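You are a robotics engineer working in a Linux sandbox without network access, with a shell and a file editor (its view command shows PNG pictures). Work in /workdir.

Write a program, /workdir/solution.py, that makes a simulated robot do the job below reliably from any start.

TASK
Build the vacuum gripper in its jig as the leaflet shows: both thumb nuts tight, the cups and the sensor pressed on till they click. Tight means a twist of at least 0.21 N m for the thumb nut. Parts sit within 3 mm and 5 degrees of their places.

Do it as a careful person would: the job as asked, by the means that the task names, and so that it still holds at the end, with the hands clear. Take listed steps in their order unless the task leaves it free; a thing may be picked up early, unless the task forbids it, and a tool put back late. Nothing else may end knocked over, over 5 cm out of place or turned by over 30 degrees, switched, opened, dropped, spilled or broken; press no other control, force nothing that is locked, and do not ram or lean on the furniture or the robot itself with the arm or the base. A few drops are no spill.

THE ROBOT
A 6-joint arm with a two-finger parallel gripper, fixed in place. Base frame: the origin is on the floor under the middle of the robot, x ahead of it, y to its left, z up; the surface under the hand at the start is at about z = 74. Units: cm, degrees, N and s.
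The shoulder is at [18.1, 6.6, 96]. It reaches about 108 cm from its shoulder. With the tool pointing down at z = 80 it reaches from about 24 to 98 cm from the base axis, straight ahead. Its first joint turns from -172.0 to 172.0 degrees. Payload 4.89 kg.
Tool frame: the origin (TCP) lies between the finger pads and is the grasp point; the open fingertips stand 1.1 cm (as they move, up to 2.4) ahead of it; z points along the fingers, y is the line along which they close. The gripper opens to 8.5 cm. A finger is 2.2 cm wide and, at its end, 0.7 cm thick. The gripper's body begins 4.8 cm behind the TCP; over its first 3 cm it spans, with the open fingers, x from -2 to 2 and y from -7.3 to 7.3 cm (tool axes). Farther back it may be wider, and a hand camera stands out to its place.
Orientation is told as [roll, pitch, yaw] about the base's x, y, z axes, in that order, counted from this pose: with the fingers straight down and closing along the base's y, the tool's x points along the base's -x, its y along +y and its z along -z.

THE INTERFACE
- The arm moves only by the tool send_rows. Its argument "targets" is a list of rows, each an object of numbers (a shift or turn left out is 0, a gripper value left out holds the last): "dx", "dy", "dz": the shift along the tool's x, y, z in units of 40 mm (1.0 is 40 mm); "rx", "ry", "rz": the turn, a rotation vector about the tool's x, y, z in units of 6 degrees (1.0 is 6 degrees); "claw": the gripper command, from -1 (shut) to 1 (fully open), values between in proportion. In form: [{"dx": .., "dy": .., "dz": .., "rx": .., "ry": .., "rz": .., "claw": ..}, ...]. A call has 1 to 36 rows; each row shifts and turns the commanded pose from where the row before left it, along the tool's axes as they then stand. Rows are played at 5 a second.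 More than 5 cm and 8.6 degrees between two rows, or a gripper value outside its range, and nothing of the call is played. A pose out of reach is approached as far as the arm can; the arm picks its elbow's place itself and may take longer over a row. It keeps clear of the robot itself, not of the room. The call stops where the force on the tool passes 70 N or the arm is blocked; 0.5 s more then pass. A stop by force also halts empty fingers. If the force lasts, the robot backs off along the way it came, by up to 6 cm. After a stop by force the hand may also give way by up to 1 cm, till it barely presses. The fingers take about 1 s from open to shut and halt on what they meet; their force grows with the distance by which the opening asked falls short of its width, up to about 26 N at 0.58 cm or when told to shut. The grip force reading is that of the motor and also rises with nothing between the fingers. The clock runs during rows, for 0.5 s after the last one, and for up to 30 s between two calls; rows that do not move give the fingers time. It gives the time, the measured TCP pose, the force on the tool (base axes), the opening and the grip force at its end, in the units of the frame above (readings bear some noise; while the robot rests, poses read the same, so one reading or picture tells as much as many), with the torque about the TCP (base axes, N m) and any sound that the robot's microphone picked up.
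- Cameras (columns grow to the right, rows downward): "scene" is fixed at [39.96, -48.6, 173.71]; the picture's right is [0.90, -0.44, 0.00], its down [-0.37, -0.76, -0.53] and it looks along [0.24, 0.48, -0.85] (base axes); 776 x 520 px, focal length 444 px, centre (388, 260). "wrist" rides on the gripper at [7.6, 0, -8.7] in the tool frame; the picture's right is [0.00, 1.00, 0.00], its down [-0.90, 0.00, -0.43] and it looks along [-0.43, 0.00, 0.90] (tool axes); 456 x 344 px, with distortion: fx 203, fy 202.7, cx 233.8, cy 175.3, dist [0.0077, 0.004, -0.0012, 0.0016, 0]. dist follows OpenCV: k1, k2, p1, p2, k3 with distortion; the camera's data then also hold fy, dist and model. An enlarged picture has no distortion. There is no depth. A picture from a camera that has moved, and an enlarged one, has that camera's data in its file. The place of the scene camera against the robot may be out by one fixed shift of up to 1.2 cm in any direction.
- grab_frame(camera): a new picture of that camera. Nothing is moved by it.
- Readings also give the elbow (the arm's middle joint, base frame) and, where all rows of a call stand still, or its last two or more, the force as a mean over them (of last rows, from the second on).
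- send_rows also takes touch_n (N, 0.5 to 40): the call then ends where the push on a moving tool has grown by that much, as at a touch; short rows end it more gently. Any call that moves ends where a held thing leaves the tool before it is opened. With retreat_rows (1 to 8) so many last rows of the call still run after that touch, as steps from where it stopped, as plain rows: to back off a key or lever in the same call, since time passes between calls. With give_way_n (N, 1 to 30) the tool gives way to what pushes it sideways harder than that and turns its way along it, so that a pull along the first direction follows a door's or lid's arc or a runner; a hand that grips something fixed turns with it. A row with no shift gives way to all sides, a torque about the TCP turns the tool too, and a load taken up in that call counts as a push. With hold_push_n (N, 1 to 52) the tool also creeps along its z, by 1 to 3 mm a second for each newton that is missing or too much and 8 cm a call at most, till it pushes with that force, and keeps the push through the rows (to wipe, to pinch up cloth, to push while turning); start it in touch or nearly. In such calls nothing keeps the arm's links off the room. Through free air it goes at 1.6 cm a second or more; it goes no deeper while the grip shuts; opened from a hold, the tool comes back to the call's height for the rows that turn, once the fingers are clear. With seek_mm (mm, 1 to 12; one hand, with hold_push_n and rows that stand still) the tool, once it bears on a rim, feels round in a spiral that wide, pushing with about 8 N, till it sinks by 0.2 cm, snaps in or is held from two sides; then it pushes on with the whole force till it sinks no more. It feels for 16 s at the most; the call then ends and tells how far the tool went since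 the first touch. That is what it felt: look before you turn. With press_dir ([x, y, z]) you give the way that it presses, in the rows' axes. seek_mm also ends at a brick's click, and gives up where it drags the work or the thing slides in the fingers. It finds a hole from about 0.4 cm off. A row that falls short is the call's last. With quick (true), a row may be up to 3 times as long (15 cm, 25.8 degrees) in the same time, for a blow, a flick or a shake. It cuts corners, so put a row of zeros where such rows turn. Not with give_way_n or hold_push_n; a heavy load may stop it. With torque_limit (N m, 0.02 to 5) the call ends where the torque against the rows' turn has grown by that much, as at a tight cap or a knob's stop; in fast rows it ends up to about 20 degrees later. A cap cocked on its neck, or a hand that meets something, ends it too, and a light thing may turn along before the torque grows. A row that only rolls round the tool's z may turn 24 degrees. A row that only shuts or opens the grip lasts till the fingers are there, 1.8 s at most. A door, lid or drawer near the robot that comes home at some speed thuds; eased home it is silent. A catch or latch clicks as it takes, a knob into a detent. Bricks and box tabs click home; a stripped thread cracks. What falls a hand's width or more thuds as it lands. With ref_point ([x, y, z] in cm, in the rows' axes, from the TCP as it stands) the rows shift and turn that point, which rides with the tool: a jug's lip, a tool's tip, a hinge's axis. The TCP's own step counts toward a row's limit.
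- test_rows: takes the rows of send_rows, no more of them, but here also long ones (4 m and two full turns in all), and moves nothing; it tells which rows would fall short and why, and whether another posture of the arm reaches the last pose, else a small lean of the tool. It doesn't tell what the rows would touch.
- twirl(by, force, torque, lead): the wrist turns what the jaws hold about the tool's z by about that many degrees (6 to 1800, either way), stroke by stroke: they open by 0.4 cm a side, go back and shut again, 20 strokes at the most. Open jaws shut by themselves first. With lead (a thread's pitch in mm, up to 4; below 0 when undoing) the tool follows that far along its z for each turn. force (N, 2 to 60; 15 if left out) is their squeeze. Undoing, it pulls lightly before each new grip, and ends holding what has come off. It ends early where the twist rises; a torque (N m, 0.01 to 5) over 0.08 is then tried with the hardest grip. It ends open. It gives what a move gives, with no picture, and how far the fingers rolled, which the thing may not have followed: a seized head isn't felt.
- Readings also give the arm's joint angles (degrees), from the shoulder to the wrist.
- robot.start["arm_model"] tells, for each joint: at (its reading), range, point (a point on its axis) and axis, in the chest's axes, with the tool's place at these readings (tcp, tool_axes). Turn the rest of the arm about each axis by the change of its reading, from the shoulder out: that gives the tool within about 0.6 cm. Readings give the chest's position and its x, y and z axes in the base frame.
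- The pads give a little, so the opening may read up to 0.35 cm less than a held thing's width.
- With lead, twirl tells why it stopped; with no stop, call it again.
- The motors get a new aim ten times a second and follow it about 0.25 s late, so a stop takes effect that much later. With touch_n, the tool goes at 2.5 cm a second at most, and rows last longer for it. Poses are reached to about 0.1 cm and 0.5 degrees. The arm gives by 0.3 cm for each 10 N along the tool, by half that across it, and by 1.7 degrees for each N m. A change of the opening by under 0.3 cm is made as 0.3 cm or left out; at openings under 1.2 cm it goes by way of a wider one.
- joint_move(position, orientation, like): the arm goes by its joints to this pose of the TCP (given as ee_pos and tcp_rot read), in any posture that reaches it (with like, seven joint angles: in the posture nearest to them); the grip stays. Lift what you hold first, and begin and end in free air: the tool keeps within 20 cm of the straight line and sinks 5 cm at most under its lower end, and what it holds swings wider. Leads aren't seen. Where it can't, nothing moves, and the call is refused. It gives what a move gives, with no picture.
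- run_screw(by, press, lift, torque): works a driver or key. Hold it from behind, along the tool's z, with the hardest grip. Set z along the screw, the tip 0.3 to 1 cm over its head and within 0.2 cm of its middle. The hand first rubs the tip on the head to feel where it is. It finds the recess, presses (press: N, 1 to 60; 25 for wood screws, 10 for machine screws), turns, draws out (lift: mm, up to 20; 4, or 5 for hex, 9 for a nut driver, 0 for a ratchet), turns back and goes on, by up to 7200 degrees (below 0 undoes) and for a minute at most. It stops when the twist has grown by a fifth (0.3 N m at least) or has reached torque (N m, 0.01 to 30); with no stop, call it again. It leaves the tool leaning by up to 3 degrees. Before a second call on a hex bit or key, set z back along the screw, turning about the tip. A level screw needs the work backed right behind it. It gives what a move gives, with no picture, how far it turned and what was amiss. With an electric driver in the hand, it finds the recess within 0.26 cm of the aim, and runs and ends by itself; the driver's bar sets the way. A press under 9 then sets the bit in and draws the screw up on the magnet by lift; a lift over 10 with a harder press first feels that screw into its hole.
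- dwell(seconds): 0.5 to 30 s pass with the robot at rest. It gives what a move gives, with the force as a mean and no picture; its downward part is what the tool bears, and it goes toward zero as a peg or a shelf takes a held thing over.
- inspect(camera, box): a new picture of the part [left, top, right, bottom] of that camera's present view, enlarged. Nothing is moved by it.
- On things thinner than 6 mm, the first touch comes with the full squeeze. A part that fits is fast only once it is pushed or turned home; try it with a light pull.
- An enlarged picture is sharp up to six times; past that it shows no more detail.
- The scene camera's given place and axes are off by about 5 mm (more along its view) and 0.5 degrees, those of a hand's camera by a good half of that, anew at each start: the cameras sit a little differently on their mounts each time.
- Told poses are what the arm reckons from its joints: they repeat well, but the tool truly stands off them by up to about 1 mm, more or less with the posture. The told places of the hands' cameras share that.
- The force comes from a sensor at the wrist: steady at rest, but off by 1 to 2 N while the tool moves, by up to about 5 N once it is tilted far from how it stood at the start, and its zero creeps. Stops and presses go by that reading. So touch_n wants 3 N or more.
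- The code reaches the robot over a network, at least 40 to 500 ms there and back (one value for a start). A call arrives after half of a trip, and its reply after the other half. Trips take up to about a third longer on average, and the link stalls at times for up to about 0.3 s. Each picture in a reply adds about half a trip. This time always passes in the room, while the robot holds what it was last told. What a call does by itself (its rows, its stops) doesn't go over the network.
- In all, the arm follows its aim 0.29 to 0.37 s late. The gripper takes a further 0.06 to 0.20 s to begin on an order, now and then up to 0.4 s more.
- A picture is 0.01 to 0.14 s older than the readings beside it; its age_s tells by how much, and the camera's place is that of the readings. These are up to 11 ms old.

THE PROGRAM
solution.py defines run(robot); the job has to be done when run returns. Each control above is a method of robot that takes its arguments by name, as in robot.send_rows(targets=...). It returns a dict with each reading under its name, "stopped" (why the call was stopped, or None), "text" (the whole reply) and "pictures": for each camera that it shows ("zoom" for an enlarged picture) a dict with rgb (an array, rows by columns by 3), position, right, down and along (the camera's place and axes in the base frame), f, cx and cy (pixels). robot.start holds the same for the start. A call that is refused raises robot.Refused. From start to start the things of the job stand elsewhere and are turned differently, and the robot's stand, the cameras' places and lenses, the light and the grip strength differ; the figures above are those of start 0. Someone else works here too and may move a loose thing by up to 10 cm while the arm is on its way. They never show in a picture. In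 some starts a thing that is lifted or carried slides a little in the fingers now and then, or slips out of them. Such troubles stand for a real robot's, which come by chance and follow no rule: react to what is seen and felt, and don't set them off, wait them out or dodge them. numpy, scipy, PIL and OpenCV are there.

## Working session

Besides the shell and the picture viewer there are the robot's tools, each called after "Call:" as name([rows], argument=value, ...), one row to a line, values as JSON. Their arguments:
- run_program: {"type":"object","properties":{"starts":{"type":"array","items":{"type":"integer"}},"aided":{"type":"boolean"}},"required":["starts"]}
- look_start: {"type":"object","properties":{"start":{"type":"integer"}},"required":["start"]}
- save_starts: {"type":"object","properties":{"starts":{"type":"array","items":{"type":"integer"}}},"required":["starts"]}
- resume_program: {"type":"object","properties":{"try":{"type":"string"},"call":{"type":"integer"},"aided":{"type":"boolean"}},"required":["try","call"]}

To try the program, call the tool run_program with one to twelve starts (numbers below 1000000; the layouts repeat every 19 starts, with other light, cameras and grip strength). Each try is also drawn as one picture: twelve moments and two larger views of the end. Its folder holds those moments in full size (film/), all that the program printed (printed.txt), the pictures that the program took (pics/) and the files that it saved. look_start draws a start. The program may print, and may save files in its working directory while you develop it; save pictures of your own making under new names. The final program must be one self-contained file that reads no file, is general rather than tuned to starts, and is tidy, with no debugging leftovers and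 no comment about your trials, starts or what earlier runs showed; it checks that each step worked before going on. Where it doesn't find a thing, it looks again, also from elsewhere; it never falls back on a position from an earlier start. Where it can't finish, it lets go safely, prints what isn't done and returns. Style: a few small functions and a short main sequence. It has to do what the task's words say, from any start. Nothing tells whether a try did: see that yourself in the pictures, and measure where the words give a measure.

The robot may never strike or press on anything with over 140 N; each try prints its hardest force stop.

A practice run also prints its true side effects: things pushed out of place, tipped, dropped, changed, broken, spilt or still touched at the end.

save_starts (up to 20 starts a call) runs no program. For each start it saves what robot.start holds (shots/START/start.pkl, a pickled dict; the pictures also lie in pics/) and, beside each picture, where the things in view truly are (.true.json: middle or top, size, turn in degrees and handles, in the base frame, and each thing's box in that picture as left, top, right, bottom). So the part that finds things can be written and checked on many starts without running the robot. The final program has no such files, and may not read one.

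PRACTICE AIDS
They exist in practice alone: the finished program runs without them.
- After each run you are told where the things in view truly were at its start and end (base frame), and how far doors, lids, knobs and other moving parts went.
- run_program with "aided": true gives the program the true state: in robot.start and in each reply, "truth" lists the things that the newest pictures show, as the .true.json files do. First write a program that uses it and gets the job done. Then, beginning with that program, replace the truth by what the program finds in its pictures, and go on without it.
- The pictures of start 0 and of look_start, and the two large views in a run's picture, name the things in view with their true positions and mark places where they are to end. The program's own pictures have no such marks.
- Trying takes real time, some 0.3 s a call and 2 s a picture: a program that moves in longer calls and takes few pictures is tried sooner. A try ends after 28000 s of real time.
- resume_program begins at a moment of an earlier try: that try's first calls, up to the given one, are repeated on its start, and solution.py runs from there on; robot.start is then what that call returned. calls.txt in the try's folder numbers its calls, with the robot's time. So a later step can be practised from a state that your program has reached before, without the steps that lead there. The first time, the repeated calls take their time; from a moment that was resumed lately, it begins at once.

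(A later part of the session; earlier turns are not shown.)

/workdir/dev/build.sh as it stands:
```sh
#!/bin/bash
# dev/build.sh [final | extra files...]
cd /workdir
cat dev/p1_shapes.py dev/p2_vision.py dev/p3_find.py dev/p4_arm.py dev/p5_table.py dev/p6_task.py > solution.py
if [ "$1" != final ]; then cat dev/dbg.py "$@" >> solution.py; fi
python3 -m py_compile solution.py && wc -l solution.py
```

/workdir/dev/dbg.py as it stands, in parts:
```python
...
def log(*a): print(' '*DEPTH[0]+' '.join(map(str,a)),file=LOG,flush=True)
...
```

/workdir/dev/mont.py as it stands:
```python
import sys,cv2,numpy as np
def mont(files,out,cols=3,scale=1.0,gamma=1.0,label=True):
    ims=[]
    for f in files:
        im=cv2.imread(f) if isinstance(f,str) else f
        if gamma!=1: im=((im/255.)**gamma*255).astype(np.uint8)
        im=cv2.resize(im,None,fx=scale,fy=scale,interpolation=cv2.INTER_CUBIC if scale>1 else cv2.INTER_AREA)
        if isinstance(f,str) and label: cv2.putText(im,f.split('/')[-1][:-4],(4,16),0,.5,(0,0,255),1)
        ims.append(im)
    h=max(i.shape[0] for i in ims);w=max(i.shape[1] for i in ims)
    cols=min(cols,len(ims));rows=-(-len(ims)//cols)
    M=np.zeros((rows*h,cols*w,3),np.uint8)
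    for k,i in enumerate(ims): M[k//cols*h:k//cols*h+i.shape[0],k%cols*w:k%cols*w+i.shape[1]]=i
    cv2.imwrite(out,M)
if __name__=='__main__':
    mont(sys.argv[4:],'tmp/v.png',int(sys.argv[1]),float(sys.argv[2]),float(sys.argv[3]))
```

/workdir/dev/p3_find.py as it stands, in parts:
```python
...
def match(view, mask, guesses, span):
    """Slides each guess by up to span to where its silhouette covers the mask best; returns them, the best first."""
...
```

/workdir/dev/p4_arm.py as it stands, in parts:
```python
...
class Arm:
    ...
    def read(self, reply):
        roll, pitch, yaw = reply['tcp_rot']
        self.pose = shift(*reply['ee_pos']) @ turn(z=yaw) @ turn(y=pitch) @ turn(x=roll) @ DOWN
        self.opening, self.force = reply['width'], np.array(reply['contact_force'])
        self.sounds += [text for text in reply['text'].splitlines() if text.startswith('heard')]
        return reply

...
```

```bash
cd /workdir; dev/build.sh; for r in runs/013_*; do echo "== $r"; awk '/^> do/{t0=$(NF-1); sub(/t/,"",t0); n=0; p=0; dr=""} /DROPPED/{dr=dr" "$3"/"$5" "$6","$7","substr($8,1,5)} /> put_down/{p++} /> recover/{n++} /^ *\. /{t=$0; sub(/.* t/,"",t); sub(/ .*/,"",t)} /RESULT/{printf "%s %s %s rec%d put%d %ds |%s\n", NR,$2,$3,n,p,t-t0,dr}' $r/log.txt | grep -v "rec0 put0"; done
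```

```text
1488 solution.py
== runs/013_start19
110 ok flange@0 rec0 put1 55s |
281 ok ejector@-1.7 rec1 put0 69s | carry/14 (60.99,0.50,84.40
364 ok filter@0 rec1 put0 68s | carry/3 (82.91,-1.08,82.53
406 ok ejector@1.7 rec1 put0 31s | settle/1 (72.00,3.73,84.96
482 ok beam@0 rec1 put0 66s |
527 ok stem@-12 rec1 put0 35s | settle/0 (72.00,-9.94,85.76
614 ok stem@-8.2 rec1 put0 69s | carry/8 (60.68,-5.45,79.99
697 ok stem@8.2 rec1 put0 65s | carry/5 (60.75,-0.04,83.87
779 ok stem@12 rec1 put0 70s | carry/5 (60.95,-3.24,83.97
1004 ok nut@-3.4 rec1 put3 185s | carry/5 (69.36,-1.36,88.70
1119 ok nut@3.4 rec1 put1 121s | carry/4 (59.53,23.88,82.68
1204 ok cup@-12 rec1 put0 75s | carry/1 (61.02,-10.09,87.50
1288 ok cup@-8.2 rec1 put0 77s | carry/11 (58.77,-11.51,83.34
1439 ok cup@8.2 rec1 put3 163s | carry/5 (60.13,3.45,79.29
1564 ok cup@12 rec1 put2 127s | carry/4 (63.64,14.01,90.19
1614 ok sensor@0 rec1 put0 48s | settle/1 (72.03,1.98,86.07
== runs/013_start26
331 ok ejector@-1.7 rec1 put2 114s | carry/5 (71.94,-4.49,86.77
413 ok filter@0 rec1 put0 59s | carry/5 (60.83,-9.19,84.36
569 ok ejector@1.7 rec1 put3 137s | carry/7 (59.81,-13.97,84.45
697 ok stem@-12 rec1 put0 57s | carry/3 (77.21,-14.86,87.41
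781 ok stem@-8.2 rec1 put0 56s | carry/8 (83.71,-3.79,81.85
866 ok stem@8.2 rec1 put0 61s | carry/7 (72.16,5.31,87.56
1096 FAILED stem@12 rec9 put0 195s |
1280 ok nut@-3.4 rec1 put0 130s | carry/7 (71.99,-6.36,88.74
1395 ok nut@3.4 rec1 put1 123s | carry/0 (61.16,0.38,85.42
1449 ok cup@-12 rec1 put0 42s | settle/1 (72.05,-14.95,88.62
1531 ok cup@-8.2 rec1 put0 63s | carry/8 (59.35,-13.35,79.34
1610 ok cup@8.2 rec1 put0 63s | carry/2 (61.04,5.14,90.26
2281 FAILED cup@12 rec9 put11 578s | carry/5 (60.19,7.44,79.36
2400 ok sensor@0 rec1 put0 116s | carry/9 (57.28,-5.36,79.69
== runs/013_start30
123 ok flange@0 rec1 put0 61s |
259 ok ejector@-1.7 rec1 put0 41s | settle/0 (87.11,5.26,85.09
1178 ok filter@0 rec7 put21 881s | settle/1 (87.09,7.04,85.09
1260 ok ejector@1.7 rec1 put0 63s | carry/1 (76.23,8.81,86.77
1328 ok beam@0 rec0 put1 60s |
1416 ok stem@-12 rec2 put1 83s | settle/0 (87.36,-5.09,85.83
1501 ok stem@-8.2 rec1 put0 78s | carry/15 (76.13,-1.34,82.01
1544 ok stem@8.2 rec1 put0 39s | settle/1 (86.88,15.13,85.69
1684 ok stem@12 rec2 put3 125s | carry/1 (74.39,-1.94,79.92
1767 ok keeper@0 rec0 put1 79s |
1899 ok nut@-3.4 rec2 put0 132s | carry/3 (70.48,3.91,78.77
1991 ok nut@3.4 rec1 put0 95s | carry/4 (81.45,10.48,88.84
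2044 ok cup@-12 rec1 put0 42s | settle/0 (87.26,-4.93,88.62
2129 ok cup@-8.2 rec1 put0 67s | carry/2 (76.21,-1.24,90.35
2180 ok cup@8.2 rec1 put0 44s | settle/0 (86.93,15.18,88.65
2405 ok cup@12 rec2 put7 197s | settle/0 (86.84,19.03,88.70
2482 ok sensor@0 rec1 put0 67s | carry/6 (76.88,-1.44,79.63
== runs/013_start5
113 ok flange@0 rec0 put1 58s |
221 ok manifold@0 rec0 put1 59s |
307 ok ejector@-1.7 rec1 put0 74s | carry/8 (66.06,10.15,82.39
414 ok filter@0 rec1 put1 105s | carry/6 (76.99,11.98,86.72
563 ok ejector@1.7 rec1 put2 158s | carry/6 (77.05,13.66,86.71
702 ok stem@-12 rec1 put0 74s | settle/1 (77.15,-0.22,85.66
785 ok stem@-8.2 rec1 put0 74s | carry/3 (66.09,-1.85,83.98
866 ok stem@8.2 rec1 put0 75s | carry/9 (66.01,19.92,83.91
1047 FAILED stem@12 rec9 put0 188s |
1188 ok nut@-3.4 rec1 put0 107s | carry/0 (66.10,8.43,85.33
1357 ok nut@3.4 rec2 put2 196s | carry/1 (65.92,15.31,88.72
1412 ok cup@-12 rec1 put0 52s | settle/1 (77.12,-0.09,88.52
1463 ok cup@-8.2 rec1 put0 46s | settle/0 (76.98,3.75,88.49
1547 ok cup@8.2 rec1 put0 79s | settle/0 (76.74,20.06,88.60
2322 FAILED cup@12 rec9 put13 796s | carry/5 (71.40,23.90,90.29
2400 ok sensor@0 rec1 put0 77s | carry/12 (66.08,11.86,79.75
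```

```bash
cd /workdir; sed -n '260,480p' runs/013_start30/log.txt | grep -v -E "^ *\. [0-9]+ .*t[0-9.]+ $|plan_grasp|\+  - $" | cut -c1-200 | head -90
```

```text
> do  filter@0 t225 r222
 > examine  filter(86.15 -33.15 74.02|0.0 0.0 -0.0) m1.90 -0.00 t225 r222
  update d048 + filter(86.68 -33.17 74.02|0.0 0.0 -0.0) m2.03 - 
 < examine filter(86.68 -33.17 74.02|0.0 0.0 -0.0) m2.03 
 > take  filter(86.68 -33.17 74.02|0.0 0.0 -0.0) m2.03  t230 r224
  fit measure filter 0.92 d [-0. -0.  0.] [ 0.  0. -0.] (86.68 -33.17 74.02|0.0 0.0 -0.0) d049
  < is_upside_down False
  fit sight_load filter 0.74 d [-0.01  0.    0.  ] [-0.1 -0.  -0. ] (86.69 -33.23 74.02|0.2 -0.0 -0.0) d050
 < take True
 > line_up  filter@0 t238 r230
  fit sight_load filter 0.82 d [-0.   -0.01  0.  ] [-0. -0. -0.] (87.07 6.93 82.33|-0.1 0.0 89.7) d051
  fit sight_stack stack 0.72 d [ 0.05 -0.01 -0.  ] [-0.  -0.   0.2] (87.10 7.02 74.02|-0.0 -0.0 89.7) d052
  DROPPED filter settle row 1 (87.09 7.04 85.09|0.3 0.2 89.7)
 !! line_up Setback('test drop')
 > recover  t251 r243
  update d053 + filter(77.20 3.76 74.62|-0.2 90.0 -151.8) m1.65 ejector(87.12 5.30 82.03|-87.3 90.0 0.0) m1.52 filter(86.25 3.98 83.92|0.0 -0.0 0.0) m1.23 - 
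  truth filter [([75.7, 2.9, 74.6], 90, -62.0)]
 > finish_in_place  filter@0 t258 r252
  > seen_at_seat  filter@0 t258 r252
   fit sight_stack stack 0.78 d [ 0.   -0.06 -0.  ] [-0.  -0.   0.1] (87.10 6.96 74.02|-0.0 -0.0 89.9) d054
   fit look_at_seat filter 0.39 d [-0.01  0.    1.74] [-0. -0. -0.] (87.09 6.96 80.05|-0.0 0.0 89.9) d055
   fit sight_stack stack 0.73 d [-0.07  0.07 -0.  ] [ 0.  -0.   0.3] (87.03 7.03 74.02|-0.0 -0.0 90.1) d056
   fit look_at_seat filter 0.33 d [-0.01 -0.    0.02] [ 0. -0.  0.] (87.02 7.03 78.33|-0.0 -0.0 90.1) d057
 < finish_in_place False
 > examine  filter(77.20 3.76 74.62|-0.2 90.0 -151.8) m1.65 -151.57 t271 r260
  update d058 + filter(74.40 2.18 74.62|-0.1 90.0 27.4) m1.89 - 
  truth filter [([75.7, 2.9, 74.6], 90, -62.0)]
 < examine filter(74.40 2.18 74.62|-0.1 90.0 27.4) m1.89 
 > take  filter(74.40 2.18 74.62|-0.1 90.0 27.4) m1.89  t275 r262
  fit measure filter 0.82 d [-0.06 -0.05 -0.01] [ 2.1 -4.2  0.1] (74.34 2.13 74.48|-1.0 85.3 26.7) d059
  < is_upside_down True
  fit sight_load filter 0.76 d [-0.14 -0.04 -0.06] [0.  0.5 0. ] (77.19 3.51 74.85|178.9 85.8 26.6) d060
 < take False
 > put_down  t289 r271
  < plan_rest (74.34 3.85 76.63|-179.8 39.9 72.8)
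 > examine  filter(73.59 1.57 74.79|-177.9 85.9 -105.7) m1.70 72.13 t302 r279
  update d061 + filter(73.57 1.60 74.62|-0.1 90.0 71.9) m1.84 - 
  truth filter [([74.0, 3.1, 74.6], 90, 162.0)]
 < examine filter(73.57 1.60 74.62|-0.1 90.0 71.9) m1.84 
 > take  filter(73.57 1.60 74.62|-0.1 90.0 71.9) m1.84  t309 r282
  fit measure filter 0.88 d [ 0.02 -0.   -0.01] [ 0.3 -0.1 -0.2] (73.59 1.60 74.60|1.0 89.7 72.8) d062
  < is_upside_down False
  fit sight_load filter 0.71 d [ 0.02 -0.05  0.01] [-0.1  0.   0.1] (73.63 1.57 74.60|1.1 89.7 72.8) d063
 < take False
 > put_down  t318 r289
  < plan_rest (73.15 12.90 76.48|-179.9 49.5 116.8)
 > examine  filter(74.00 10.98 74.01|0.3 0.1 -63.5) m1.70 -0.00 t330 r296
  update d064 + filter(74.05 11.02 74.02|0.0 0.0 -0.0) m2.03 - 
  truth filter [([74.0, 11.0, 75.6], 0, -29.0)]
 < examine filter(74.05 11.02 74.02|0.0 0.0 -0.0) m2.03 
 > take  filter(74.05 11.02 74.02|0.0 0.0 -0.0) m2.03  t335 r299
  fit measure filter 0.92 d [ 0.01 -0.01  0.  ] [ 0.  0. -0.] (74.06 11.01 74.02|0.0 0.0 -0.0) d065
  < is_upside_down False
  fit sight_load filter 0.95 d [ 0.01 -0.01  0.  ] [-0.1  0.   0. ] (74.04 10.95 74.02|-0.1 0.0 -0.0) d066
 < take True
 > line_up  filter@0 t344 r305
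  fit sight_load filter 0.98 d [ 0.   -0.01 -0.  ] [-0.  0.  0.] (87.01 7.11 82.37|0.0 0.1 90.5) d067
  fit sight_stack stack 0.75 d [ 0.06 -0.01 -0.  ] [ 0.  -0.   0.3] (87.09 7.02 74.02|-0.0 -0.0 90.4) d068
 > lower  filter@0 t353 r313
  < height 2.40
  . 197 (86.96 7.05 84.37|0.3 -0.0 90.6) F[-0.1 -0.5  0.1] w1.15 t354.4 ['stopped in row 5: TOUCH']
  < height 1.54
  < height 1.54
  fit sight_load filter 0.59 d [0.01 0.   1.02] [ 0. -0.  0.] (86.95 7.02 78.83|0.4 0.0 90.6) d069
  < height 0.52
  < height 0.52
  < height 0.52
  < height 0.52
  < height 0.52
  . 199 (86.85 7.02 84.30|0.7 0.3 90.2) F[0.4 0.6 0.9] w1.15 t356.5 ['stopped in row 3: TOUCH']
  < height 0.45
  < height 0.45
  fit sight_load filter 0.56 d [0.03 0.   0.34] [ 0.  -0.1  0. ] (86.79 6.94 78.42|0.8 0.2 90.2) d070
  < height 0.10
  < height 0.10
  < height 0.10
 > seen_at_seat  filter@0 t360 r322
  fit sight_stack stack 0.76 d [ 0.02 -0.06 -0.  ] [ 0.   0.  -0.7] (87.11 6.97 74.02|-0.0 -0.0 89.6) d071
  fit look_at_seat filter 0.56 d [0.   0.   0.13] [ 0.  0. -0.] (87.11 6.97 78.45|-0.0 -0.0 89.6) d072
  < shows_paint 0.00
  fit sight_stack stack 0.67 d [-0.06  0.   -0.  ] [ 0.  -0.  -0.1] (87.05 6.97 74.02|-0.0 -0.0 89.5) d073
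  fit look_at_seat filter 0.52 d [ 0.   -0.    0.12] [ 0. -0. -0.] (87.05 6.97 78.44|-0.0 -0.0 89.5) d074
  < shows_paint 0.01
 > recover  t367 r327
  update d075 + filter(78.62 7.43 74.62|-153.5 90.0 0.0) m1.79 ejector(86.77 5.14 82.05|-86.4 90.0 0.0) m1.58 filter(85.99 10.21 82.82|0.0 -0.0 -0.0) m1.40 filter(85.88 3.81 83.02|0.0 -0.0 0.0) m1.27 
  truth filter [([77.2, 8.0, 74.6], 90, 64.0)]
 > finish_in_place  filter@0 t372 r333
  > seen_at_seat  filter@0 t372 r333
   fit sight_stack stack 0.81 d [ 0.05  0.01 -0.  ] [-0.  -0.   0.3] (87.10 6.98 74.02|-0.0 -0.0 89.8) d076
   fit look_at_seat filter 0.41 d [-0.    0.    0.08] [-0.  0.  0.] (87.10 6.98 78.40|0.0 0.0 89.8) d077
```

```bash
cd /workdir; grep -n "do  ejector@-1.7" runs/013_start30/log.txt; sed -n '232,259p' runs/013_start30/log.txt | grep -v -E "^ *\. [0-9]+ .*t[0-9.]+ $|plan_grasp|\+  - $" | cut -c1-200; python3 dev/mont.py 3 0.6 1 runs/013_start30/d045*.jpg runs/013_start30/d047*.jpg runs/013_start30/d052*.jpg runs/013_start30/d053*.jpg runs/013_start30/d057*.jpg runs/013_start30/d069*.jpg
```

```text
213:> do  ejector@-1.7 t184 r189
 < take True
 > line_up  ejector@-1.7 t197 r198
  fit sight_load ejector 0.88 d [-0.   -0.01 -0.  ] [-0.  0.  0.] (87.07 5.23 82.31|0.1 0.1 90.0) d041
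  fit sight_stack stack 0.66 d [0.02 0.04 0.  ] [-0. -0. -0.] (87.10 6.99 74.02|-0.0 -0.0 90.1) d042
  DROPPED ejector settle row 0 (87.11 5.26 85.09|0.0 -0.3 90.0)
 !! line_up Setback('test drop')
 > recover  t207 r207
  update d043 + ejector(87.30 8.35 80.84|179.9 90.0 86.0) m1.77 filter(86.38 9.84 83.62|-0.0 0.0 -0.0) m1.30 - 
  truth ejector [([73.8, -26.9, 75.6], 0, 121.0), ([87.1, 6.8, 80.9], 90, 177.0)]
 > finish_in_place  ejector@-1.7 t212 r213
  > seen_at_seat  ejector@-1.7 t212 r213
   fit sight_stack stack 0.86 d [ 0.01 -0.02 -0.  ] [-0.  -0.  -0.3] (87.12 6.97 74.02|-0.0 -0.0 89.8) d044
   fit look_at_seat ejector 0.69 d [ 0.02 -0.    1.18] [ 0. -0.  0.] (87.13 5.27 79.50|-0.0 -0.0 89.8) d045
   < shows_paint 0.78
   fit sight_stack stack 0.70 d [-0.07  0.06  0.  ] [-0.  -0.  -0.2] (87.05 7.03 74.02|-0.0 -0.0 89.6) d046
   fit look_at_seat ejector 0.44 d [ 0.02  0.   -0.06] [-0.   0.1  0. ] (87.05 5.33 78.25|0.1 0.0 89.6) d047
   < shows_paint 0.77
  < seen_at_seat ejector(87.05 5.33 78.25|0.1 0.0 89.6) m0.00
 < finish_in_place True
RESULT ok ejector@-1.7 0
```

View /workdir/tmp/v.png

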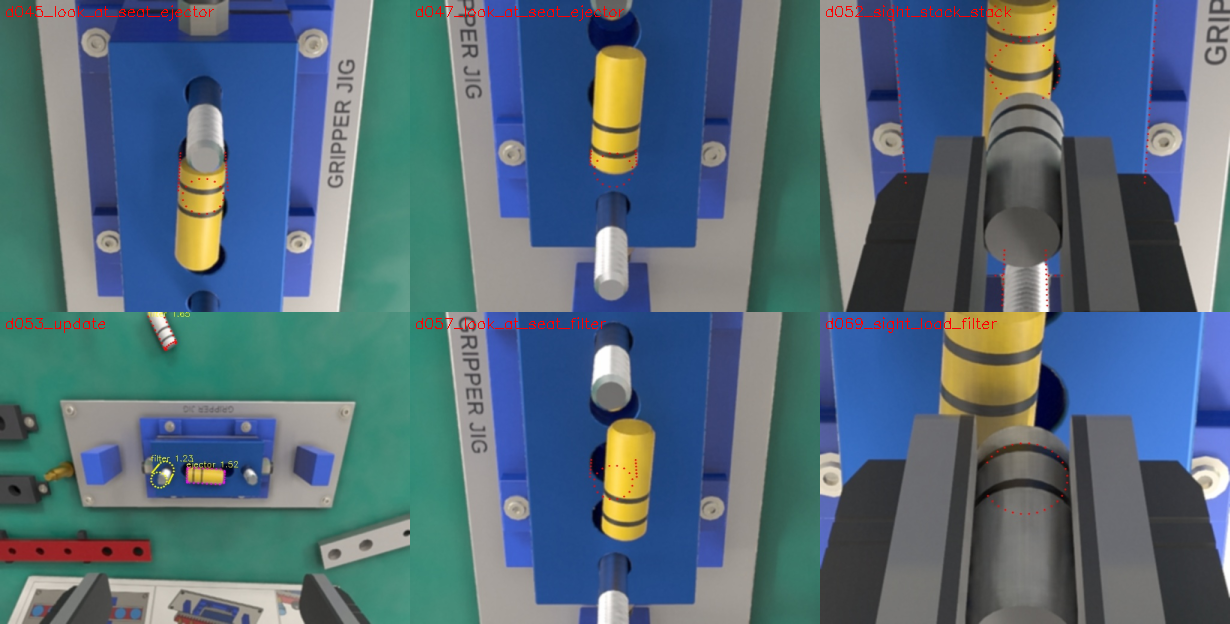

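```bash
cd /workdir; cat > tmp/seat.py <<'EOF'
import re,glob,collections
S=collections.defaultdict(list)
for f in sorted(glob.glob('runs/01[23]_*/log.txt')):
    L=open(f).read().split('\n');ctx=''
    for i,l in enumerate(L):
        if re.match(r' > (is_home|seen_at_seat)',l): ctx='B' if 'recover' not in ''.join(x for x in L[max(0,i-30):i] if x.startswith(' > '))[-60:] else 'F'
        if l.startswith(' > finish_in_place'): ctx='F'
        m=re.search(r'fit look_at_seat (\w+) (\S+) d \[ *(\S+) +(\S+) +(\S+) *\].* (d\d+)',l)
        if m:
            p=re.search(r'shows_paint (\S+)',L[i+1]); p=float(p[1]) if p else -1
            if p>.3: S[m[1],ctx].append((float(m[2]),p,float(m[5]),f[5:8]+'_'+f.split('start')[1].split('/')[0]+m[6]))
for k in sorted(S):
    v=sorted(S[k]); print(k,len(v),' '.join('%.2f/%.2f/%.1f%s'%(a,b,c,':'+d if a<.7 or abs(c)>.35 else '') for a,b,c,d in v[:9]))
EOF
python3 tmp/seat.py
```

```text
('beam', 'B') 8 0.87/0.99/-0.0 0.88/0.99/0.0 0.89/0.99/-0.0 0.89/0.99/0.1 0.91/0.99/-0.0 0.93/0.99/-0.0 0.95/0.99/-0.0 0.96/0.98/0.1
('cup', 'B') 12 0.77/1.00/0.1 0.79/1.00/0.0 0.80/1.00/0.0 0.81/1.00/-0.1 0.82/1.00/0.1 0.83/0.99/0.0 0.83/1.00/0.0 0.85/1.00/0.0 0.85/1.00/0.0
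('cup', 'F') 6 0.76/1.00/0.1 0.76/1.00/0.2 0.81/1.00/0.1 0.82/1.00/0.2 0.83/1.00/0.1 0.83/1.00/0.1
('ejector', 'B') 14 0.61/0.99/0.0:013_26d096 0.80/1.00/-0.0 0.82/0.98/0.1 0.83/0.85/0.0 0.85/0.72/-0.0 0.85/1.00/0.1 0.87/0.88/0.1 0.87/0.91/0.0 0.88/0.90/0.1
('ejector', 'F') 3 0.44/0.77/-0.1:013_30d047 0.69/0.78/1.2:013_30d045 0.82/0.84/-0.1
('filter', 'B') 10 0.40/0.83/1.9:013_30d167 0.44/0.39/1.8:013_30d098 0.82/1.00/0.1 0.83/0.98/0.2 0.85/1.00/-0.0 0.86/0.93/0.1 0.89/0.95/0.0 0.89/0.95/0.1 0.92/0.94/-0.0
('filter', 'F') 1 0.51/0.95/0.4:013_30d181
('flange', 'B') 8 0.79/0.97/0.0 0.81/0.98/0.0 0.85/0.98/0.0 0.86/0.96/-0.0 0.87/0.92/0.0 0.91/0.97/0.0 0.95/0.92/0.0 0.97/0.98/-0.0
('gasket', 'B') 7 0.81/1.00/-0.1 0.81/1.00/-0.0 0.82/1.00/-0.1 0.84/1.00/0.0 0.86/1.00/0.0 0.88/1.00/-0.1 0.90/1.00/-0.0
('gasket', 'F') 1 0.88/1.00/-0.0
('keeper', 'B') 5 0.91/1.00/-0.3 0.93/1.00/-0.2 0.95/1.00/-0.0 0.98/0.99/-0.2 0.98/1.00/-0.1
('manifold', 'B') 8 0.84/0.95/-0.1 0.88/0.95/-0.1 0.89/0.94/-0.1 0.93/0.95/-0.1 0.93/0.95/-0.1 0.95/0.95/-0.1 0.95/0.95/-0.1 0.98/0.95/-0.0
('nut', 'B') 18 0.62/0.86/0.6:013_19d171 0.73/0.87/0.5:013_19d194 0.75/0.88/0.7:013_30d350 0.77/0.86/0.7:013_30d331 0.78/0.88/0.6:013_19d192 0.81/0.89/0.4:013_30d348 0.81/0.90/0.4:013_19d173 0.84/0.85/-0.1 0.85/0.87/0.5:013_5d226
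('sensor', 'B') 4 0.81/0.62/0.1 0.84/0.65/0.2 0.84/0.67/0.1 0.86/0.65/0.2
('sensor', 'F') 1 0.72/0.84/0.1
('stem', 'B') 25 0.78/0.99/-0.1 0.80/0.96/0.0 0.80/1.00/-0.1 0.81/0.97/0.0 0.81/0.98/0.0 0.83/0.94/-0.0 0.83/0.99/0.0 0.84/0.99/-0.0 0.84/0.99/0.0
('stem', 'F') 3 0.83/0.96/0.0 0.87/0.95/0.0 0.90/0.97/-0.0
```

```bash
cd /workdir; sed -n '866,905p' runs/013_start26/log.txt | grep -v -E "^ *\. [0-9]+ .*t[0-9.]+ $|\+  - $" | cut -c1-200 | head -24; sed -n '866,905p' runs/013_start5/log.txt | grep -v -E "^ *\. [0-9]+ .*t[0-9.]+ $|\+  - $" | cut -c1-200 | head -20;  grep -h "^corr" runs/013_start26/log.txt runs/013_start5/log.txt; grep -n "66\.[0-9]* [3-7]\.[0-9]* 75" runs/013_start26/log.txt | head -3 | cut -c1-250
```

```text
RESULT ok stem@8.2 0
> do  stem@12 t688 r574
 < plan_grasp G(66.56 5.55 77.44|-0.0 0.0 -1.1) o2.5 False s-0.83
 > examine  stem(68.67 5.51 75.76|-180.0 86.0 -1.1) m1.54 -1.05 t688 r574
  update d149 + stem(68.64 5.46 75.76|-180.0 86.0 -0.6) m1.75 - 
 < examine stem(68.64 5.46 75.76|-180.0 86.0 -0.6) m1.75 
 < plan_grasp G(66.53 5.48 77.44|-0.0 0.0 -0.6) o2.5 False s-0.83
 > take  stem(68.64 5.46 75.76|-180.0 86.0 -0.6) m1.75  t693 r577
  < plan_grasp G(66.53 5.48 77.44|-0.0 0.0 -0.6) o2.5 False s-0.83
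  fit measure stem 0.97 d [ 0.08 -0.01 -0.29] [ 0.  -3.8 -0. ] (68.70 5.45 75.61|-179.6 82.2 -0.3) d150
 !! take Setback('there is no room to take the stem')
 > recover  t695 r579
 > finish_in_place  stem@12 t700 r583
  > seen_at_seat  stem@12 t700 r583
   fit sight_stack stack 0.76 d [-0.02 -0.02 -0.  ] [-0. -0. -0.] (71.86 -2.84 74.01|-0.0 0.0 89.4) d152
   fit look_at_seat stem 0.23 d [-0.01  0.   -0.04] [ 0.  0. -0.] (71.98 9.17 80.57|0.0 -0.0 89.4) d153
   fit sight_stack stack 0.53 d [0.02 0.05 0.  ] [-0.  0.  0.] (71.88 -2.78 74.01|-0.0 0.0 89.4) d154
   fit look_at_seat stem 0.18 d [-0.01 -0.    0.36] [-0.  0.  0.] (71.99 9.22 80.97|0.0 0.0 89.4) d155
 < finish_in_place False
 > examine  stem(68.70 5.45 75.61|-179.6 82.2 -0.3) m1.75 0 t710 r589
  update d156 + stem(68.61 5.46 75.76|-180.0 86.0 -0.5) m1.77 - 
 < examine stem(68.61 5.46 75.76|-180.0 86.0 -0.5) m1.77 
 < plan_grasp G(66.50 5.48 77.44|-0.0 0.0 -0.5) o2.5 False s-0.83
 > take  stem(68.61 5.46 75.76|-180.0 86.0 -0.5) m1.77  t714 r592
RESULT ok stem@8.2 0
> do  stem@12 t818 r643
 > examine  stem(71.76 -3.17 74.79|-180.0 86.0 176.1) m1.65 0 t818 r644
  update d149 + stem(71.73 -3.25 74.79|-180.0 86.0 173.7) m1.61 - 
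 < examine stem(71.73 -3.25 74.79|-180.0 86.0 173.7) m1.61 
 > make_room  stem(71.73 -3.25 74.79|-180.0 86.0 173.7) m1.61 t823 r647
 !! make_room Setback('there is no room to take the stem')
 > recover  t823 r647
  update d150 + cup(64.16 2.29 73.93|0.0 0.0 0.0) m2.01 - 
 > finish_in_place  stem@12 t829 r652
  > seen_at_seat  stem@12 t829 r652
   fit sight_stack stack 0.66 d [-0.04  0.03  0.  ] [ 0.   0.  -0.1] (77.13 11.94 73.93|-0.0 -0.0 90.3) d151
   fit look_at_seat stem 0.21 d [0.01 0.   1.11] [-0.  0. -0.] (77.08 23.94 81.64|0.0 0.0 90.3) d152
   fit sight_stack stack 0.56 d [ 0.14 -0.08  0.  ] [0.  0.  0.5] (77.27 11.85 73.93|-0.0 -0.0 90.8) d153
   fit look_at_seat stem 0.21 d [-0.01 -0.    0.77] [0. 0. 0.] (77.10 23.85 81.30|0.0 -0.0 90.8) d154
 < finish_in_place False
 > examine  stem(71.73 -3.25 74.79|-180.0 86.0 173.7) m1.61 0 t840 r659
  update d155 + stem(71.65 -3.32 74.79|-180.0 86.0 174.2) m1.61 - 
 < examine stem(71.65 -3.32 74.79|-180.0 86.0 174.2) m1.61 
 > make_room  stem(71.65 -3.32 74.79|-180.0 86.0 174.2) m1.61 t845 r662
corr (0.17 -0.05 0.07|0.1 -0.2 0.2) jig (71.98 -2.92 74.01|-0.0 0.0 89.8) leaflet (91.33 -3.67 74.01|-0.0 -61.0 0.4)
corr (-0.43 -0.20 0.23|-0.0 0.3 -0.2) jig (77.01 12.00 73.93|-0.0 -0.0 90.4) leaflet (95.57 14.95 74.01|0.0 -61.0 -0.6)
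```

```bash
cd /workdir; python3 dev/mont.py 2 0.8 1 runs/013_start26/d149*.jpg runs/013_start26/d150*.jpg runs/013_start5/d149*.jpg runs/013_start30/d181*.jpg; grep -n "truth stem" runs/013_start26/log.txt | tail -2 | cut -c1-250;  grep -n "truth stem" runs/013_start5/log.txt | tail -3 | cut -c1-250
```

```text
811:  truth stem [([71.8, -11.2, 82.8], 0, 155.0), ([81.1, -15.0, 76.2], 0, 87.0), ([66.5, 5.4, 75.4], 98, 101.0), ([71.8, -15.0, 82.8], 0, -47.0)]
826:  truth stem [([71.8, -11.2, 82.8], 0, 155.0), ([81.1, -15.0, 76.2], 0, 87.0), ([66.5, 5.4, 75.4], 98, 101.0), ([71.8, -15.0, 82.8], 0, -47.0)]
747:  truth stem [([76.9, -22.2, 76.2], 0, -21.0), ([77.1, 0.0, 82.8], 0, 100.0), ([66.1, -6.8, 76.2], 0, 21.0), ([73.8, -3.5, 74.7], 95, -90.0)]
814:  truth stem [([66.2, 13.6, 76.2], 0, 79.0), ([77.1, 0.0, 82.8], 0, 100.0), ([77.1, 3.7, 82.8], 0, 111.0), ([73.8, -3.5, 74.7], 95, -90.0)]
828:  truth stem [([66.2, 13.6, 76.2], 0, 79.0), ([77.1, 0.0, 82.8], 0, 100.0), ([77.1, 3.7, 82.8], 0, 111.0), ([73.8, -3.5, 74.7], 95, -90.0)]
```

View /workdir/tmp/v.png

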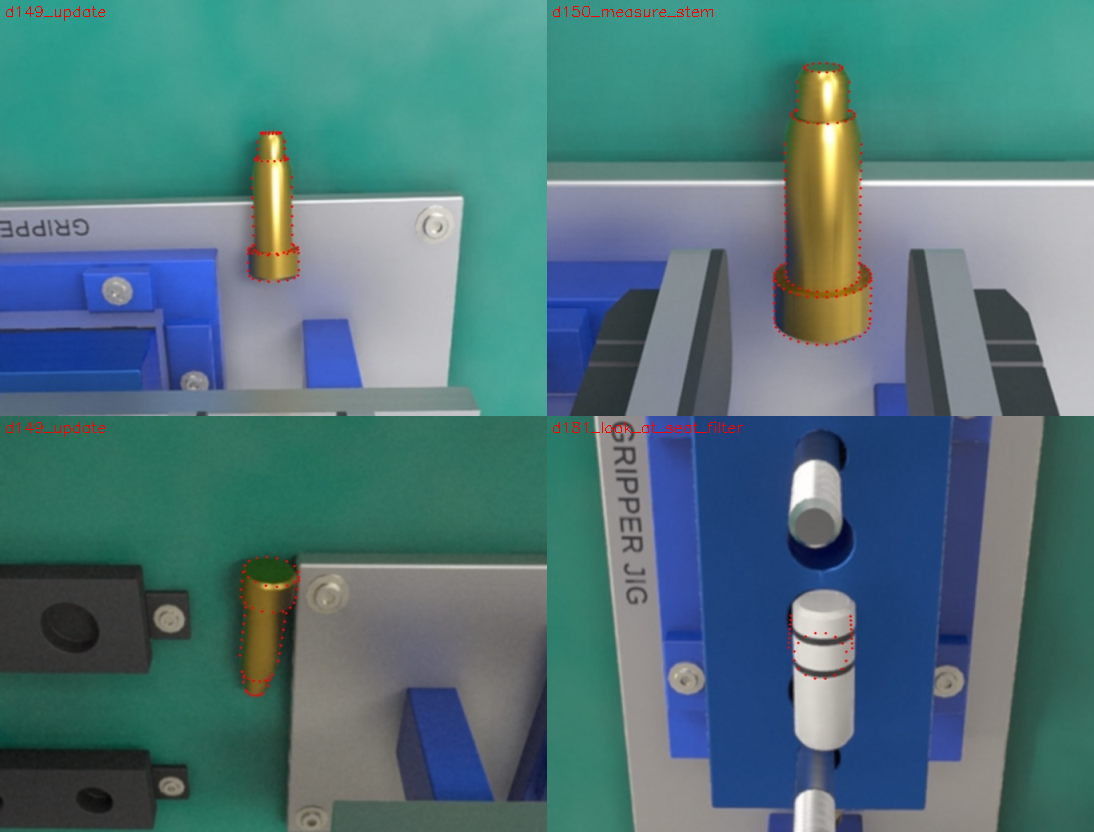

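```bash
cd /workdir; cat > dev/story.sh <<'EOF'
#!/bin/bash
# dev/story.sh run from to : compact story of takes
sed -n "$2,$3p" /workdir/runs/$1/log.txt | grep -E "< examine|fit measure|fit sight_load|< take|plan_rest|!!|is_upside_down True|DROPPED|truth|> (survey|scan_jig|make_room|lay_flat|press_top|screw_down)|< finish" | awk '
/truth/{ if (nt++<0) next; sub(/ *truth [a-z]* /,"T "); print substr($0,1,TW); next }
{sub(/^ */,""); gsub(/fit /,""); gsub(/ d \[[^]]*\] \[[^]]*\]/,""); gsub(/Setback/,""); printf "%s; ", $0} /plan_rest|!!|take True/{print ""}' TW=${4:-0} | grep -v '^$' | sed 's/-0\.0/0/g; s/ 0\.0/ 0/g; s/|0\.0/|0/g; s/< examine /E /g; s/measure [a-z]*/M/g; s/sight_load [a-z]*/L/g; s/< plan_rest/R/g; s/< take //g; s/< is_upside_down True/UPS/g' | tr -d '\r'
EOF
chmod +x dev/story.sh; dev/story.sh 013_start30 480 1178 | cut -c1-330 | head -34
```

```text
E filter(73.56 8.40 74.62|71.3 90.0 0) m1.86 ; M 0.89 (73.54 8.40 74.62|-178.3 89.9 110.3) d087; L 0.78 (73.49 8.39 74.60|-3.2 89.9 -74.7) d088; False; R (73.43 9.01 76.56|-179.8 45.0 108.2); 
E filter(74.05 6.90 74.02|0 0 0) m2.01 ; M 0.88 (74.10 6.88 74.02|0 0 0) d090; L 0.92 (74.06 6.87 74.02|0.1 0 0) d091; True; 
L 0.96 (87.03 7.03 82.25|-0.2 0 90.3) d092; L 0.64 (87.00 7.03 78.31|0.1 -0.4 90.2) d094; 
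< finish_in_place False; 
E filter(76.19 4.46 74.62|0.1 90.0 47.2) m1.90 ; M 0.89 (76.24 4.47 74.43|0.4 89.0 47.4) d105; L 0.89 (76.32 4.42 74.50|0.7 89.3 47.6) d106; False; R (74.01 7.08 76.68|-180.0 0.2 -133.0); 
E filter(74.99 8.15 74.62|-0.1 90.0 -133.2) m1.89 ; M 0.77 (74.95 8.17 74.73|-179.6 89.7 47.2) d108; UPS; L 1.00 (72.96 5.87 74.64|0.1 89.6 47.1) d109; False; R (74.01 6.96 76.49|179.7 0.1 47.2); 
E filter(75.11 8.18 74.62|-0.2 90.0 -133.1) m1.92 ; M 0.70 (75.03 8.20 74.75|-179.9 89.8 47.1) d111; UPS; L 1.00 (72.96 6.00 74.64|0 89.6 47.1) d112; False; R (73.98 6.92 76.59|179.9 0.1 47.2); 
E filter(75.06 8.13 74.62|-0.3 90.0 -133.1) m1.90 ; M 0.70 (74.98 8.13 74.69|-3.0 90.0 -136.1) d114; UPS; L 0.98 (72.90 5.91 74.64|2.6 90.0 49.5) d115; False; R (74.00 6.93 76.54|-179.9 -0.1 46.9); 
E filter(73.01 5.84 74.62|0.2 90.0 47.3) m1.92 ; M 0.88 (73.04 5.82 74.56|0.9 89.7 47.8) d117; L 0.85 (73.05 5.72 74.60|4.4 89.9 50.6) d118; False; R (74.42 7.49 76.76|179.9 -20.3 -133.3); 
E filter(75.08 8.17 74.62|133.8 90.0 0) m1.85 ; M 0.71 (75.03 8.24 74.70|-179.9 89.8 46.2) d120; UPS; L 0.97 (72.91 6.04 74.63|0.1 89.6 46.1) d121; False; R (74.05 6.99 76.49|179.8 0.2 46.1); 
< finish_in_place False; 
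E filter(72.90 5.90 74.62|-45.9 90.0 0) m1.83 ; M 0.73 (72.97 5.81 74.62|177.9 89.7 -136.0) d128; L 0.83 (73.02 5.77 74.63|178.5 89.6 -135.6) d129; False; R (74.39 7.45 76.75|179.9 -20.3 -134.0); 
E filter(75.08 8.19 74.62|-0.1 90.0 -134.2) m1.91 ; M 0.92 (75.05 8.16 74.78|180.0 89.6 45.7) d131; UPS; L 0.98 (72.91 6.05 74.68|0.3 89.6 45.7) d132; False; R (74.01 6.96 76.60|179.8 -0.2 45.5); 
E filter(75.08 8.11 74.62|-0.1 90.0 -134.5) m1.88 ; M 0.88 (75.08 8.13 74.65|179.9 90.0 45.3) d134; UPS; L 0.98 (72.87 5.97 74.63|0.1 89.8 45.5) d135; False; R (74.02 6.96 76.55|179.7 0.2 45.7); 
E filter(72.98 5.94 74.62|0.1 90.0 45.6) m1.89 ; M 0.90 (73.02 5.93 74.47|0.2 89.2 45.7) d137; L 0.86 (73.05 5.85 74.53|0.6 89.3 45.7) d138; False; R (74.51 7.55 76.78|179.7 -20.1 -134.7); 
E filter(75.13 8.21 74.62|0 90.0 -135.0) m1.88 ; M 0.79 (75.10 8.23 74.70|-179.4 89.8 45.5) d140; UPS; L 1.00 (72.93 6.03 74.66|0.5 89.8 45.3) d141; False; R (74.00 6.94 76.49|179.9 -0.2 44.9); 
E filter(75.19 8.04 74.62|0 90.0 -135.1) m1.88 ; M 0.92 (75.18 8.05 74.73|-179.1 89.8 45.6) d143; UPS; L 1.00 (73.00 5.92 74.62|0.5 89.6 45.1) d144; False; R (74.05 6.99 76.49|179.9 0.1 44.7); 
< finish_in_place False; 
E filter(72.89 5.95 74.62|-44.5 90.0 0) m1.84 ; M 0.82 (72.92 5.91 74.56|-2.2 89.9 42.6) d151; L 0.88 (73.05 5.93 74.69|-177.9 89.9 -133.6) d152; False; R (74.11 8.42 76.56|-179.5 44.9 90.0); 
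E filter(74.02 5.65 74.62|-89.2 90.0 0) m1.94 ; M 0.78 (74.06 5.66 74.77|-179.8 89.8 -90.6) d154; UPS; L 1.00 (74.07 8.77 74.89|-0.1 89.8 -90.6) d155; False; R (74.10 8.88 76.47|-179.8 49.7 89.6); 
E filter(74.08 6.79 74.02|0 0 0) m2.07 ; M 0.71 (74.09 6.72 74.02|0 0 0) d157; L 0.91 (74.07 6.72 74.01|0.1 0 0) d158; True; 
L 0.98 (87.10 6.95 82.27|0 -0.2 89.7) d159; L 0.42 (87.12 6.92 79.56|0.1 0.2 89.7) d161; L 0.43 (87.01 7.00 79.42|0.5 0 89.7) d162; L 0.48 (87.00 7.02 78.84|0 0 89.8) d163; 
< finish_in_place False; 
E None ; 
E filter(86.33 3.92 83.82|0 0 0) m1.55 ; M 0.35 (86.27 3.87 83.98|-1.5 0.7 0) d176; M 0.35 (86.27 3.84 83.95|-2.2 1.1 0) d177; M 0.32 (86.28 3.84 83.94|-2.4 1.1 0) d178; !! take ('the filter is not where it was'); 
< finish_in_place False; 
E filter(87.28 6.50 80.30|0 0 0) m1.45 ; M 0.49 (87.21 6.43 80.58|-0.2 4.4 0) d185; M 0.58 (87.09 6.56 79.97|-0.3 6.2 0) d186; M 0.60 (87.08 6.60 79.97|0.3 6.4 0) d187; UPS; L 0.58 (87.25 6.70 83.05|178.6 0.2 0) d188; False; R (74.05 6.96 77.48|179.9 -0.2 75.2); 
E filter(74.29 8.04 74.62|105.0 90.0 0) m1.89 ; M 0.91 (74.25 8.04 74.76|1.2 89.9 -103.9) d190; L 1.00 (74.24 8.09 74.86|1.0 89.9 -103.8) d191; False; R (73.19 16.58 76.47|-179.9 50.0 120.2); 
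E filter(74.19 14.80 74.02|0 0 0) m2.01 ; M 0.85 (74.17 14.77 74.01|0 0 0) d193; L 0.98 (74.16 14.73 74.01|0 0 0) d194; True; 
L 0.97 (87.21 7.05 82.24|0.3 0.2 89.8) d195; L 0.90 (87.23 6.91 80.15|0 0.2 89.9) d197; 
```

```bash
cd /workdir; for a in "013_start30 1544 1684" "013_start30 2180 2405" "013_start19 830 1004" "013_start19 1288 1439" "013_start26 413 569" "013_start5 1188 1357" "013_start5 414 563"; do echo "== $a"; dev/story.sh $a | sed 's/ d[0-9]*;/;/g' | cut -c1-250 | head -9; done
```

```text
== 013_start30 1544 1684
E stem(88.25 -8.37 73.99|0 0 0) m1.97 ; M 0.92 (88.26 -8.37 73.98|0 0 0); L 0.91 (88.29 -8.34 73.99|0.2 0.5 0); False; R (73.97 -9.39 77.84|-179.4 12.0 -89.6); 
!! put_down ('there is no clear way'); 
L 0.95 (88.31 -8.37 86.25|0.3 0.5 0); R (73.97 -9.39 77.84|-179.4 11.9 -89.6); 
< finish_in_place False; E stem(73.96 -9.00 73.99|0 0 0) m2.05 ; M 0.95 (73.97 -9.01 73.99|0 0 0); L 0.96 (73.95 -9.04 73.98|-0.2 -0.1 0); True; 
DROPPED stem carry row 1 (74.39 -1.94 79.92|-0.4 0 23.1); !! line_up ('test drop'); 
< finish_in_place False; 
E stem(74.24 -6.18 74.87|180.0 86.0 -104.1) m1.51 ; M 0.76 (74.31 -6.17 74.84|171.2 84.5 -111.6); L 0.72 (74.34 -6.21 74.89|171.4 84.5 -111.5); False; R (72.11 -4.49 76.80|179.8 50.5 167.1); 
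E stem(74.03 -4.85 73.99|0 0 0) m2.08 ; M 0.85 (74.05 -4.89 73.99|0 0 0); L 0.94 (74.06 -4.86 73.99|0.1 -0.1 0); True; 
L 0.93 (86.84 19.02 83.52|0 -0.2 91.3); 
== 013_start30 2180 2405
E cup(78.55 2.19 75.21|0 85.0 14.1) m1.72 ; M 0.87 (78.52 2.16 75.23|-3.6 88.3 10.9); L 0.91 (78.66 2.16 75.21|-3.7 88.3 10.8); False; R (72.63 2.71 76.71|179.6 45.2 -165.9); 
E cup(72.75 2.76 75.21|0 85.0 14.4) m1.78 ; M 0.90 (72.72 2.74 75.15|-0.6 88.4 13.8); L 0.79 (72.66 2.70 75.20|-1.1 88.3 13.9); False; R (74.37 3.67 77.02|179.6 -20.2 -120.2); 
E cup(73.45 2.10 75.21|0 85.0 59.1) m1.78 ; M 0.94 (73.42 2.06 75.28|-5.3 88.1 54.4); L 0.81 (73.46 1.98 75.23|-4.3 87.7 55.2); False; R (73.70 4.00 76.83|-179.6 -40.3 -75.7); 
E cup(74.33 1.87 75.21|0 85.0 105.3) m1.71 ; M 0.93 (74.36 1.84 75.22|7.8 88.4 112.2); L 0.77 (74.38 1.81 75.23|7.1 88.0 110.6); False; R (73.74 4.17 76.72|179.9 -45.1 -76.0); 
E cup(74.32 1.92 75.21|0 85.0 105.0) m1.71 ; M 0.93 (74.33 1.87 75.23|12.4 88.4 116.0); L 0.70 (74.43 1.87 75.22|11.7 88.2 114.7); False; R (73.74 4.01 76.82|179.9 -39.8 -76.5); 
E cup(74.23 1.91 75.21|0 85.0 104.0) m1.74 ; M 0.92 (74.25 1.86 75.24|11.7 88.3 114.3); L 0.73 (74.35 1.82 75.22|9.6 87.9 111.8); False; R (73.74 4.00 76.76|-179.7 -39.9 -77.2); 
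< finish_in_place False; E cup(74.24 1.94 75.21|0 85.0 103.5) m1.70 ; M 0.93 (74.25 1.88 75.28|14.3 88.2 116.0); L 0.82 (74.31 1.83 75.28|13.1 88.0 113.9); False; R (74.17 1.89 76.68|-179.2 37.5 -78.7); 
E cup(74.00 3.01 74.02|0 0 0) m2.16 ; M 0.82 (73.96 3.00 74.01|0 0 0); L 0.86 (73.97 3.01 74.00|0 0 0); True; 
L 0.80 (86.82 18.99 86.92|-0.1 0 90.8); DROPPED cup settle row 0 (86.84 19.03 88.70|-0.2 -0.3 91.3); !! line_up ('test drop'); 
== 013_start19 830 1004
E nut(61.05 29.47 73.95|0 0 0) m1.97 ; M 0.76 (61.03 29.48 73.95|0 0 0); L 0.71 (61.03 29.57 73.94|0.1 0 0); True; 
DROPPED nut carry row 5 (69.36 -1.36 88.70|0 0.1 89.9); !! line_up ('test drop'); 
< finish_in_place False; 
E nut(61.78 -1.15 75.38|-180.0 0 0) m1.75 ; M 0.81 (61.78 -1.18 75.41|180.0 0 0); L 0.84 (61.85 -1.16 75.43|180.0 -0.1 0); False; R (58.48 -0.20 76.78|-179.7 -45.1 -75.5); 
E nut(59.03 -1.06 75.33|180.0 90.0 104.2) m1.66 ; M 0.76 (59.06 -1.07 75.25|-0.3 88.6 -76.1); L 0.83 (59.05 -1.05 75.23|-0.2 87.9 -75.9); False; R (58.18 -3.27 76.73|180.0 -40.2 59.4); 
E nut(59.32 -1.41 75.33|179.9 90.0 59.1) m1.81 ; M 0.77 (59.34 -1.39 75.41|1.4 89.9 -119.5); L 0.82 (59.35 -1.33 75.30|0.2 88.5 -121.2); False; R (58.20 -3.19 76.52|-179.8 43.6 -121.8); 
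E nut(59.00 -1.93 73.95|0 0 0) m1.93 ; M 0.84 (59.00 -1.92 73.95|0 0 0); L 0.74 (59.04 -1.81 73.95|0.4 0 0); True; 
L 0.74 (72.00 -1.15 85.92|0 0.2 89.8); > screw_down  nut(72.01 -1.31 82.72|0 0.2 90.3) m0.00 t884 r721; 
== 013_start19 1288 1439
E cup(59.18 -10.02 76.35|-180.0 0 0) m1.84 ; M 0.89 (59.19 -10.01 76.35|-180.0 0 0); L 0.80 (59.20 -10.07 76.32|179.9 -0.1 0); False; R (58.91 -4.60 76.80|-179.8 -44.5 -90.3); 
E cup(58.96 -4.67 75.14|0 85.0 -90.4) m1.77 ; M 0.88 (58.98 -4.62 75.22|-0.3 88.7 -90.6); L 0.78 (58.98 -4.56 75.17|-0.1 87.4 -90.4); False; R (58.98 -7.15 76.66|-179.6 -44.9 89.6); 
E cup(59.00 -4.91 75.14|0 85.0 -90.2) m1.73 ; M 0.90 (58.99 -4.84 75.26|2.3 88.7 -88.2); L 0.78 (58.96 -4.79 75.24|2.2 88.2 -88.9); False; R (59.00 -4.88 76.61|-179.1 38.0 89.1); 
E cup(58.91 -5.87 73.95|0 0 0) m2.07 ; M 0.77 (58.90 -5.92 73.95|0 0 0); L 0.87 (58.92 -5.90 73.94|0.2 0 0); True; 
DROPPED cup carry row 5 (60.13 3.45 79.29|-0.1 0.1 53.0); !! line_up ('test drop'); 
< finish_in_place False; 
E cup(59.80 1.36 73.95|0 0 0) m2.08 ; M 0.78 (59.78 1.33 73.95|0 0 0); L 0.90 (59.81 1.31 73.94|0.3 0.1 0); True; 
L 0.80 (72.06 10.30 86.92|-0.2 0.1 90.0); 
== 013_start26 413 569
E ejector(70.77 -18.34 75.31|-1.8 90.0 -128.3) m1.73 ; M 0.72 (70.78 -18.40 75.11|3.2 89.0 -124.6); L 0.75 (70.67 -18.50 75.05|3.1 89.1 -124.5); False; R (57.50 -27.11 76.57|-180.0 43.8 -172.6); 
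E ejector(59.51 -26.94 74.01|0 0 0) m1.93 ; M 0.89 (59.51 -26.94 74.01|0 0 0); UPS; L 0.93 (59.52 -26.93 77.12|-179.8 0.1 0); False; R (60.22 -26.92 76.55|179.7 -45.2 -180.0); 
E ejector(57.39 -26.90 74.61|0.1 90.0 0) m1.95 ; M 0.89 (57.42 -26.90 74.56|-0.2 83.4 -0.2); UPS; L 0.76 (60.48 -26.90 74.93|179.7 83.6 -0.2); False; R (60.89 -26.91 76.43|-180.0 -51.5 -179.9); 
E ejector(58.68 -26.88 74.01|0 0 0) m1.98 ; M 0.81 (58.68 -26.91 74.01|0 0 0); L 0.98 (58.66 -26.88 74.01|-0.2 0 0); True; 
DROPPED ejector carry row 7 (59.81 -13.97 84.45|-0.3 0.5 45.0); !! line_up ('test drop'); 
< finish_in_place False; 
E ejector(59.51 -16.89 74.01|0 0 0) m1.97 ; M 0.90 (59.50 -16.90 74.01|0 0 0); L 0.95 (59.52 -16.95 74.01|0.3 0.1 0); True; 
L 0.90 (71.94 -1.13 82.27|0 0 89.5); 
== 013_start5 1188 1357
E nut(67.21 8.56 73.93|0 0 0) m2.04 ; M 0.40 (67.21 8.56 73.93|0 0 0); !! take ('the nut is not where it was'); 
< finish_in_place False; E nut(63.89 14.73 73.93|0 0 0) m2.02 ; M 0.85 (63.87 14.74 73.92|0 0 0); L 0.82 (63.90 14.69 73.92|0.2 0 0); True; 
DROPPED nut carry row 1 (65.92 15.31 88.72|-0.1 -0.1 90.4); !! line_up ('test drop'); 
< finish_in_place False; 
E nut(69.34 15.78 75.36|-180.0 0 0) m1.87 ; M 0.63 (69.34 15.79 75.37|-180.0 0 0); M 0.88 (69.31 15.79 75.46|-179.6 -0.6 0); M 0.89 (69.31 15.79 75.46|-179.6 -0.6 0); L 0.75 (69.35 15.77 75.46|-179.4 -0.4 0); False; R (63.95 17.86 76.78|-179.7 -44.8 
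E nut(63.97 16.80 75.31|-179.8 90.0 89.5) m1.72 ; M 0.83 (63.96 16.82 75.35|1.8 89.3 -89.1); L 0.86 (63.88 16.88 75.27|0.7 88.1 -90.3); False; R (64.09 17.37 76.50|-180.0 43.0 89.0); 
E nut(64.02 15.89 73.93|0 0 0) m2.07 ; M 0.81 (64.00 15.91 73.92|0 0 0); L 0.83 (63.98 15.90 73.92|0.2 0 0); True; 
L 0.77 (77.04 15.34 85.97|-0.2 0.2 90.4); > screw_down  nut(77.04 15.37 82.71|-0.2 0.2 90.4) m0.00 t1317 r1088; 
== 013_start5 414 563
E ejector(99.01 -14.09 73.93|0 0 0) m1.95 ; M 0.87 (98.99 -14.07 73.93|0 0 0); L 0.96 (98.99 -14.08 73.93|1.3 -0.1 0); False; R (63.57 -7.91 78.39|-178.8 12.1 -179.8); 
E None ; E ejector(63.95 -8.00 73.93|0 0 0) m2.03 ; M 0.89 (63.95 -7.98 73.93|0 0 0); L 0.81 (63.95 -7.99 73.93|0.4 0 0); True; 
DROPPED ejector carry row 6 (77.05 13.66 86.71|-0.2 -0.2 90.7); !! line_up ('test drop'); 
< finish_in_place False; 
E None ; 
E ejector(61.91 14.92 74.53|-90.1 90.0 0) m1.98 ; M 0.70 (62.01 14.88 74.71|-179.1 86.6 -89.1); UPS; L 0.74 (61.98 18.14 74.67|0.9 86.8 -89.0); False; R (57.85 17.24 76.74|-180.0 41.7 135.0); 
E ejector(59.01 15.96 73.93|0 0 0) m1.98 ; M 0.89 (59.09 15.96 73.93|0 0 0); L 0.95 (59.01 15.94 73.92|-0.1 -0.1 0); True; 
L 0.94 (77.08 13.67 82.32|0.2 -0.2 90.1); 
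```

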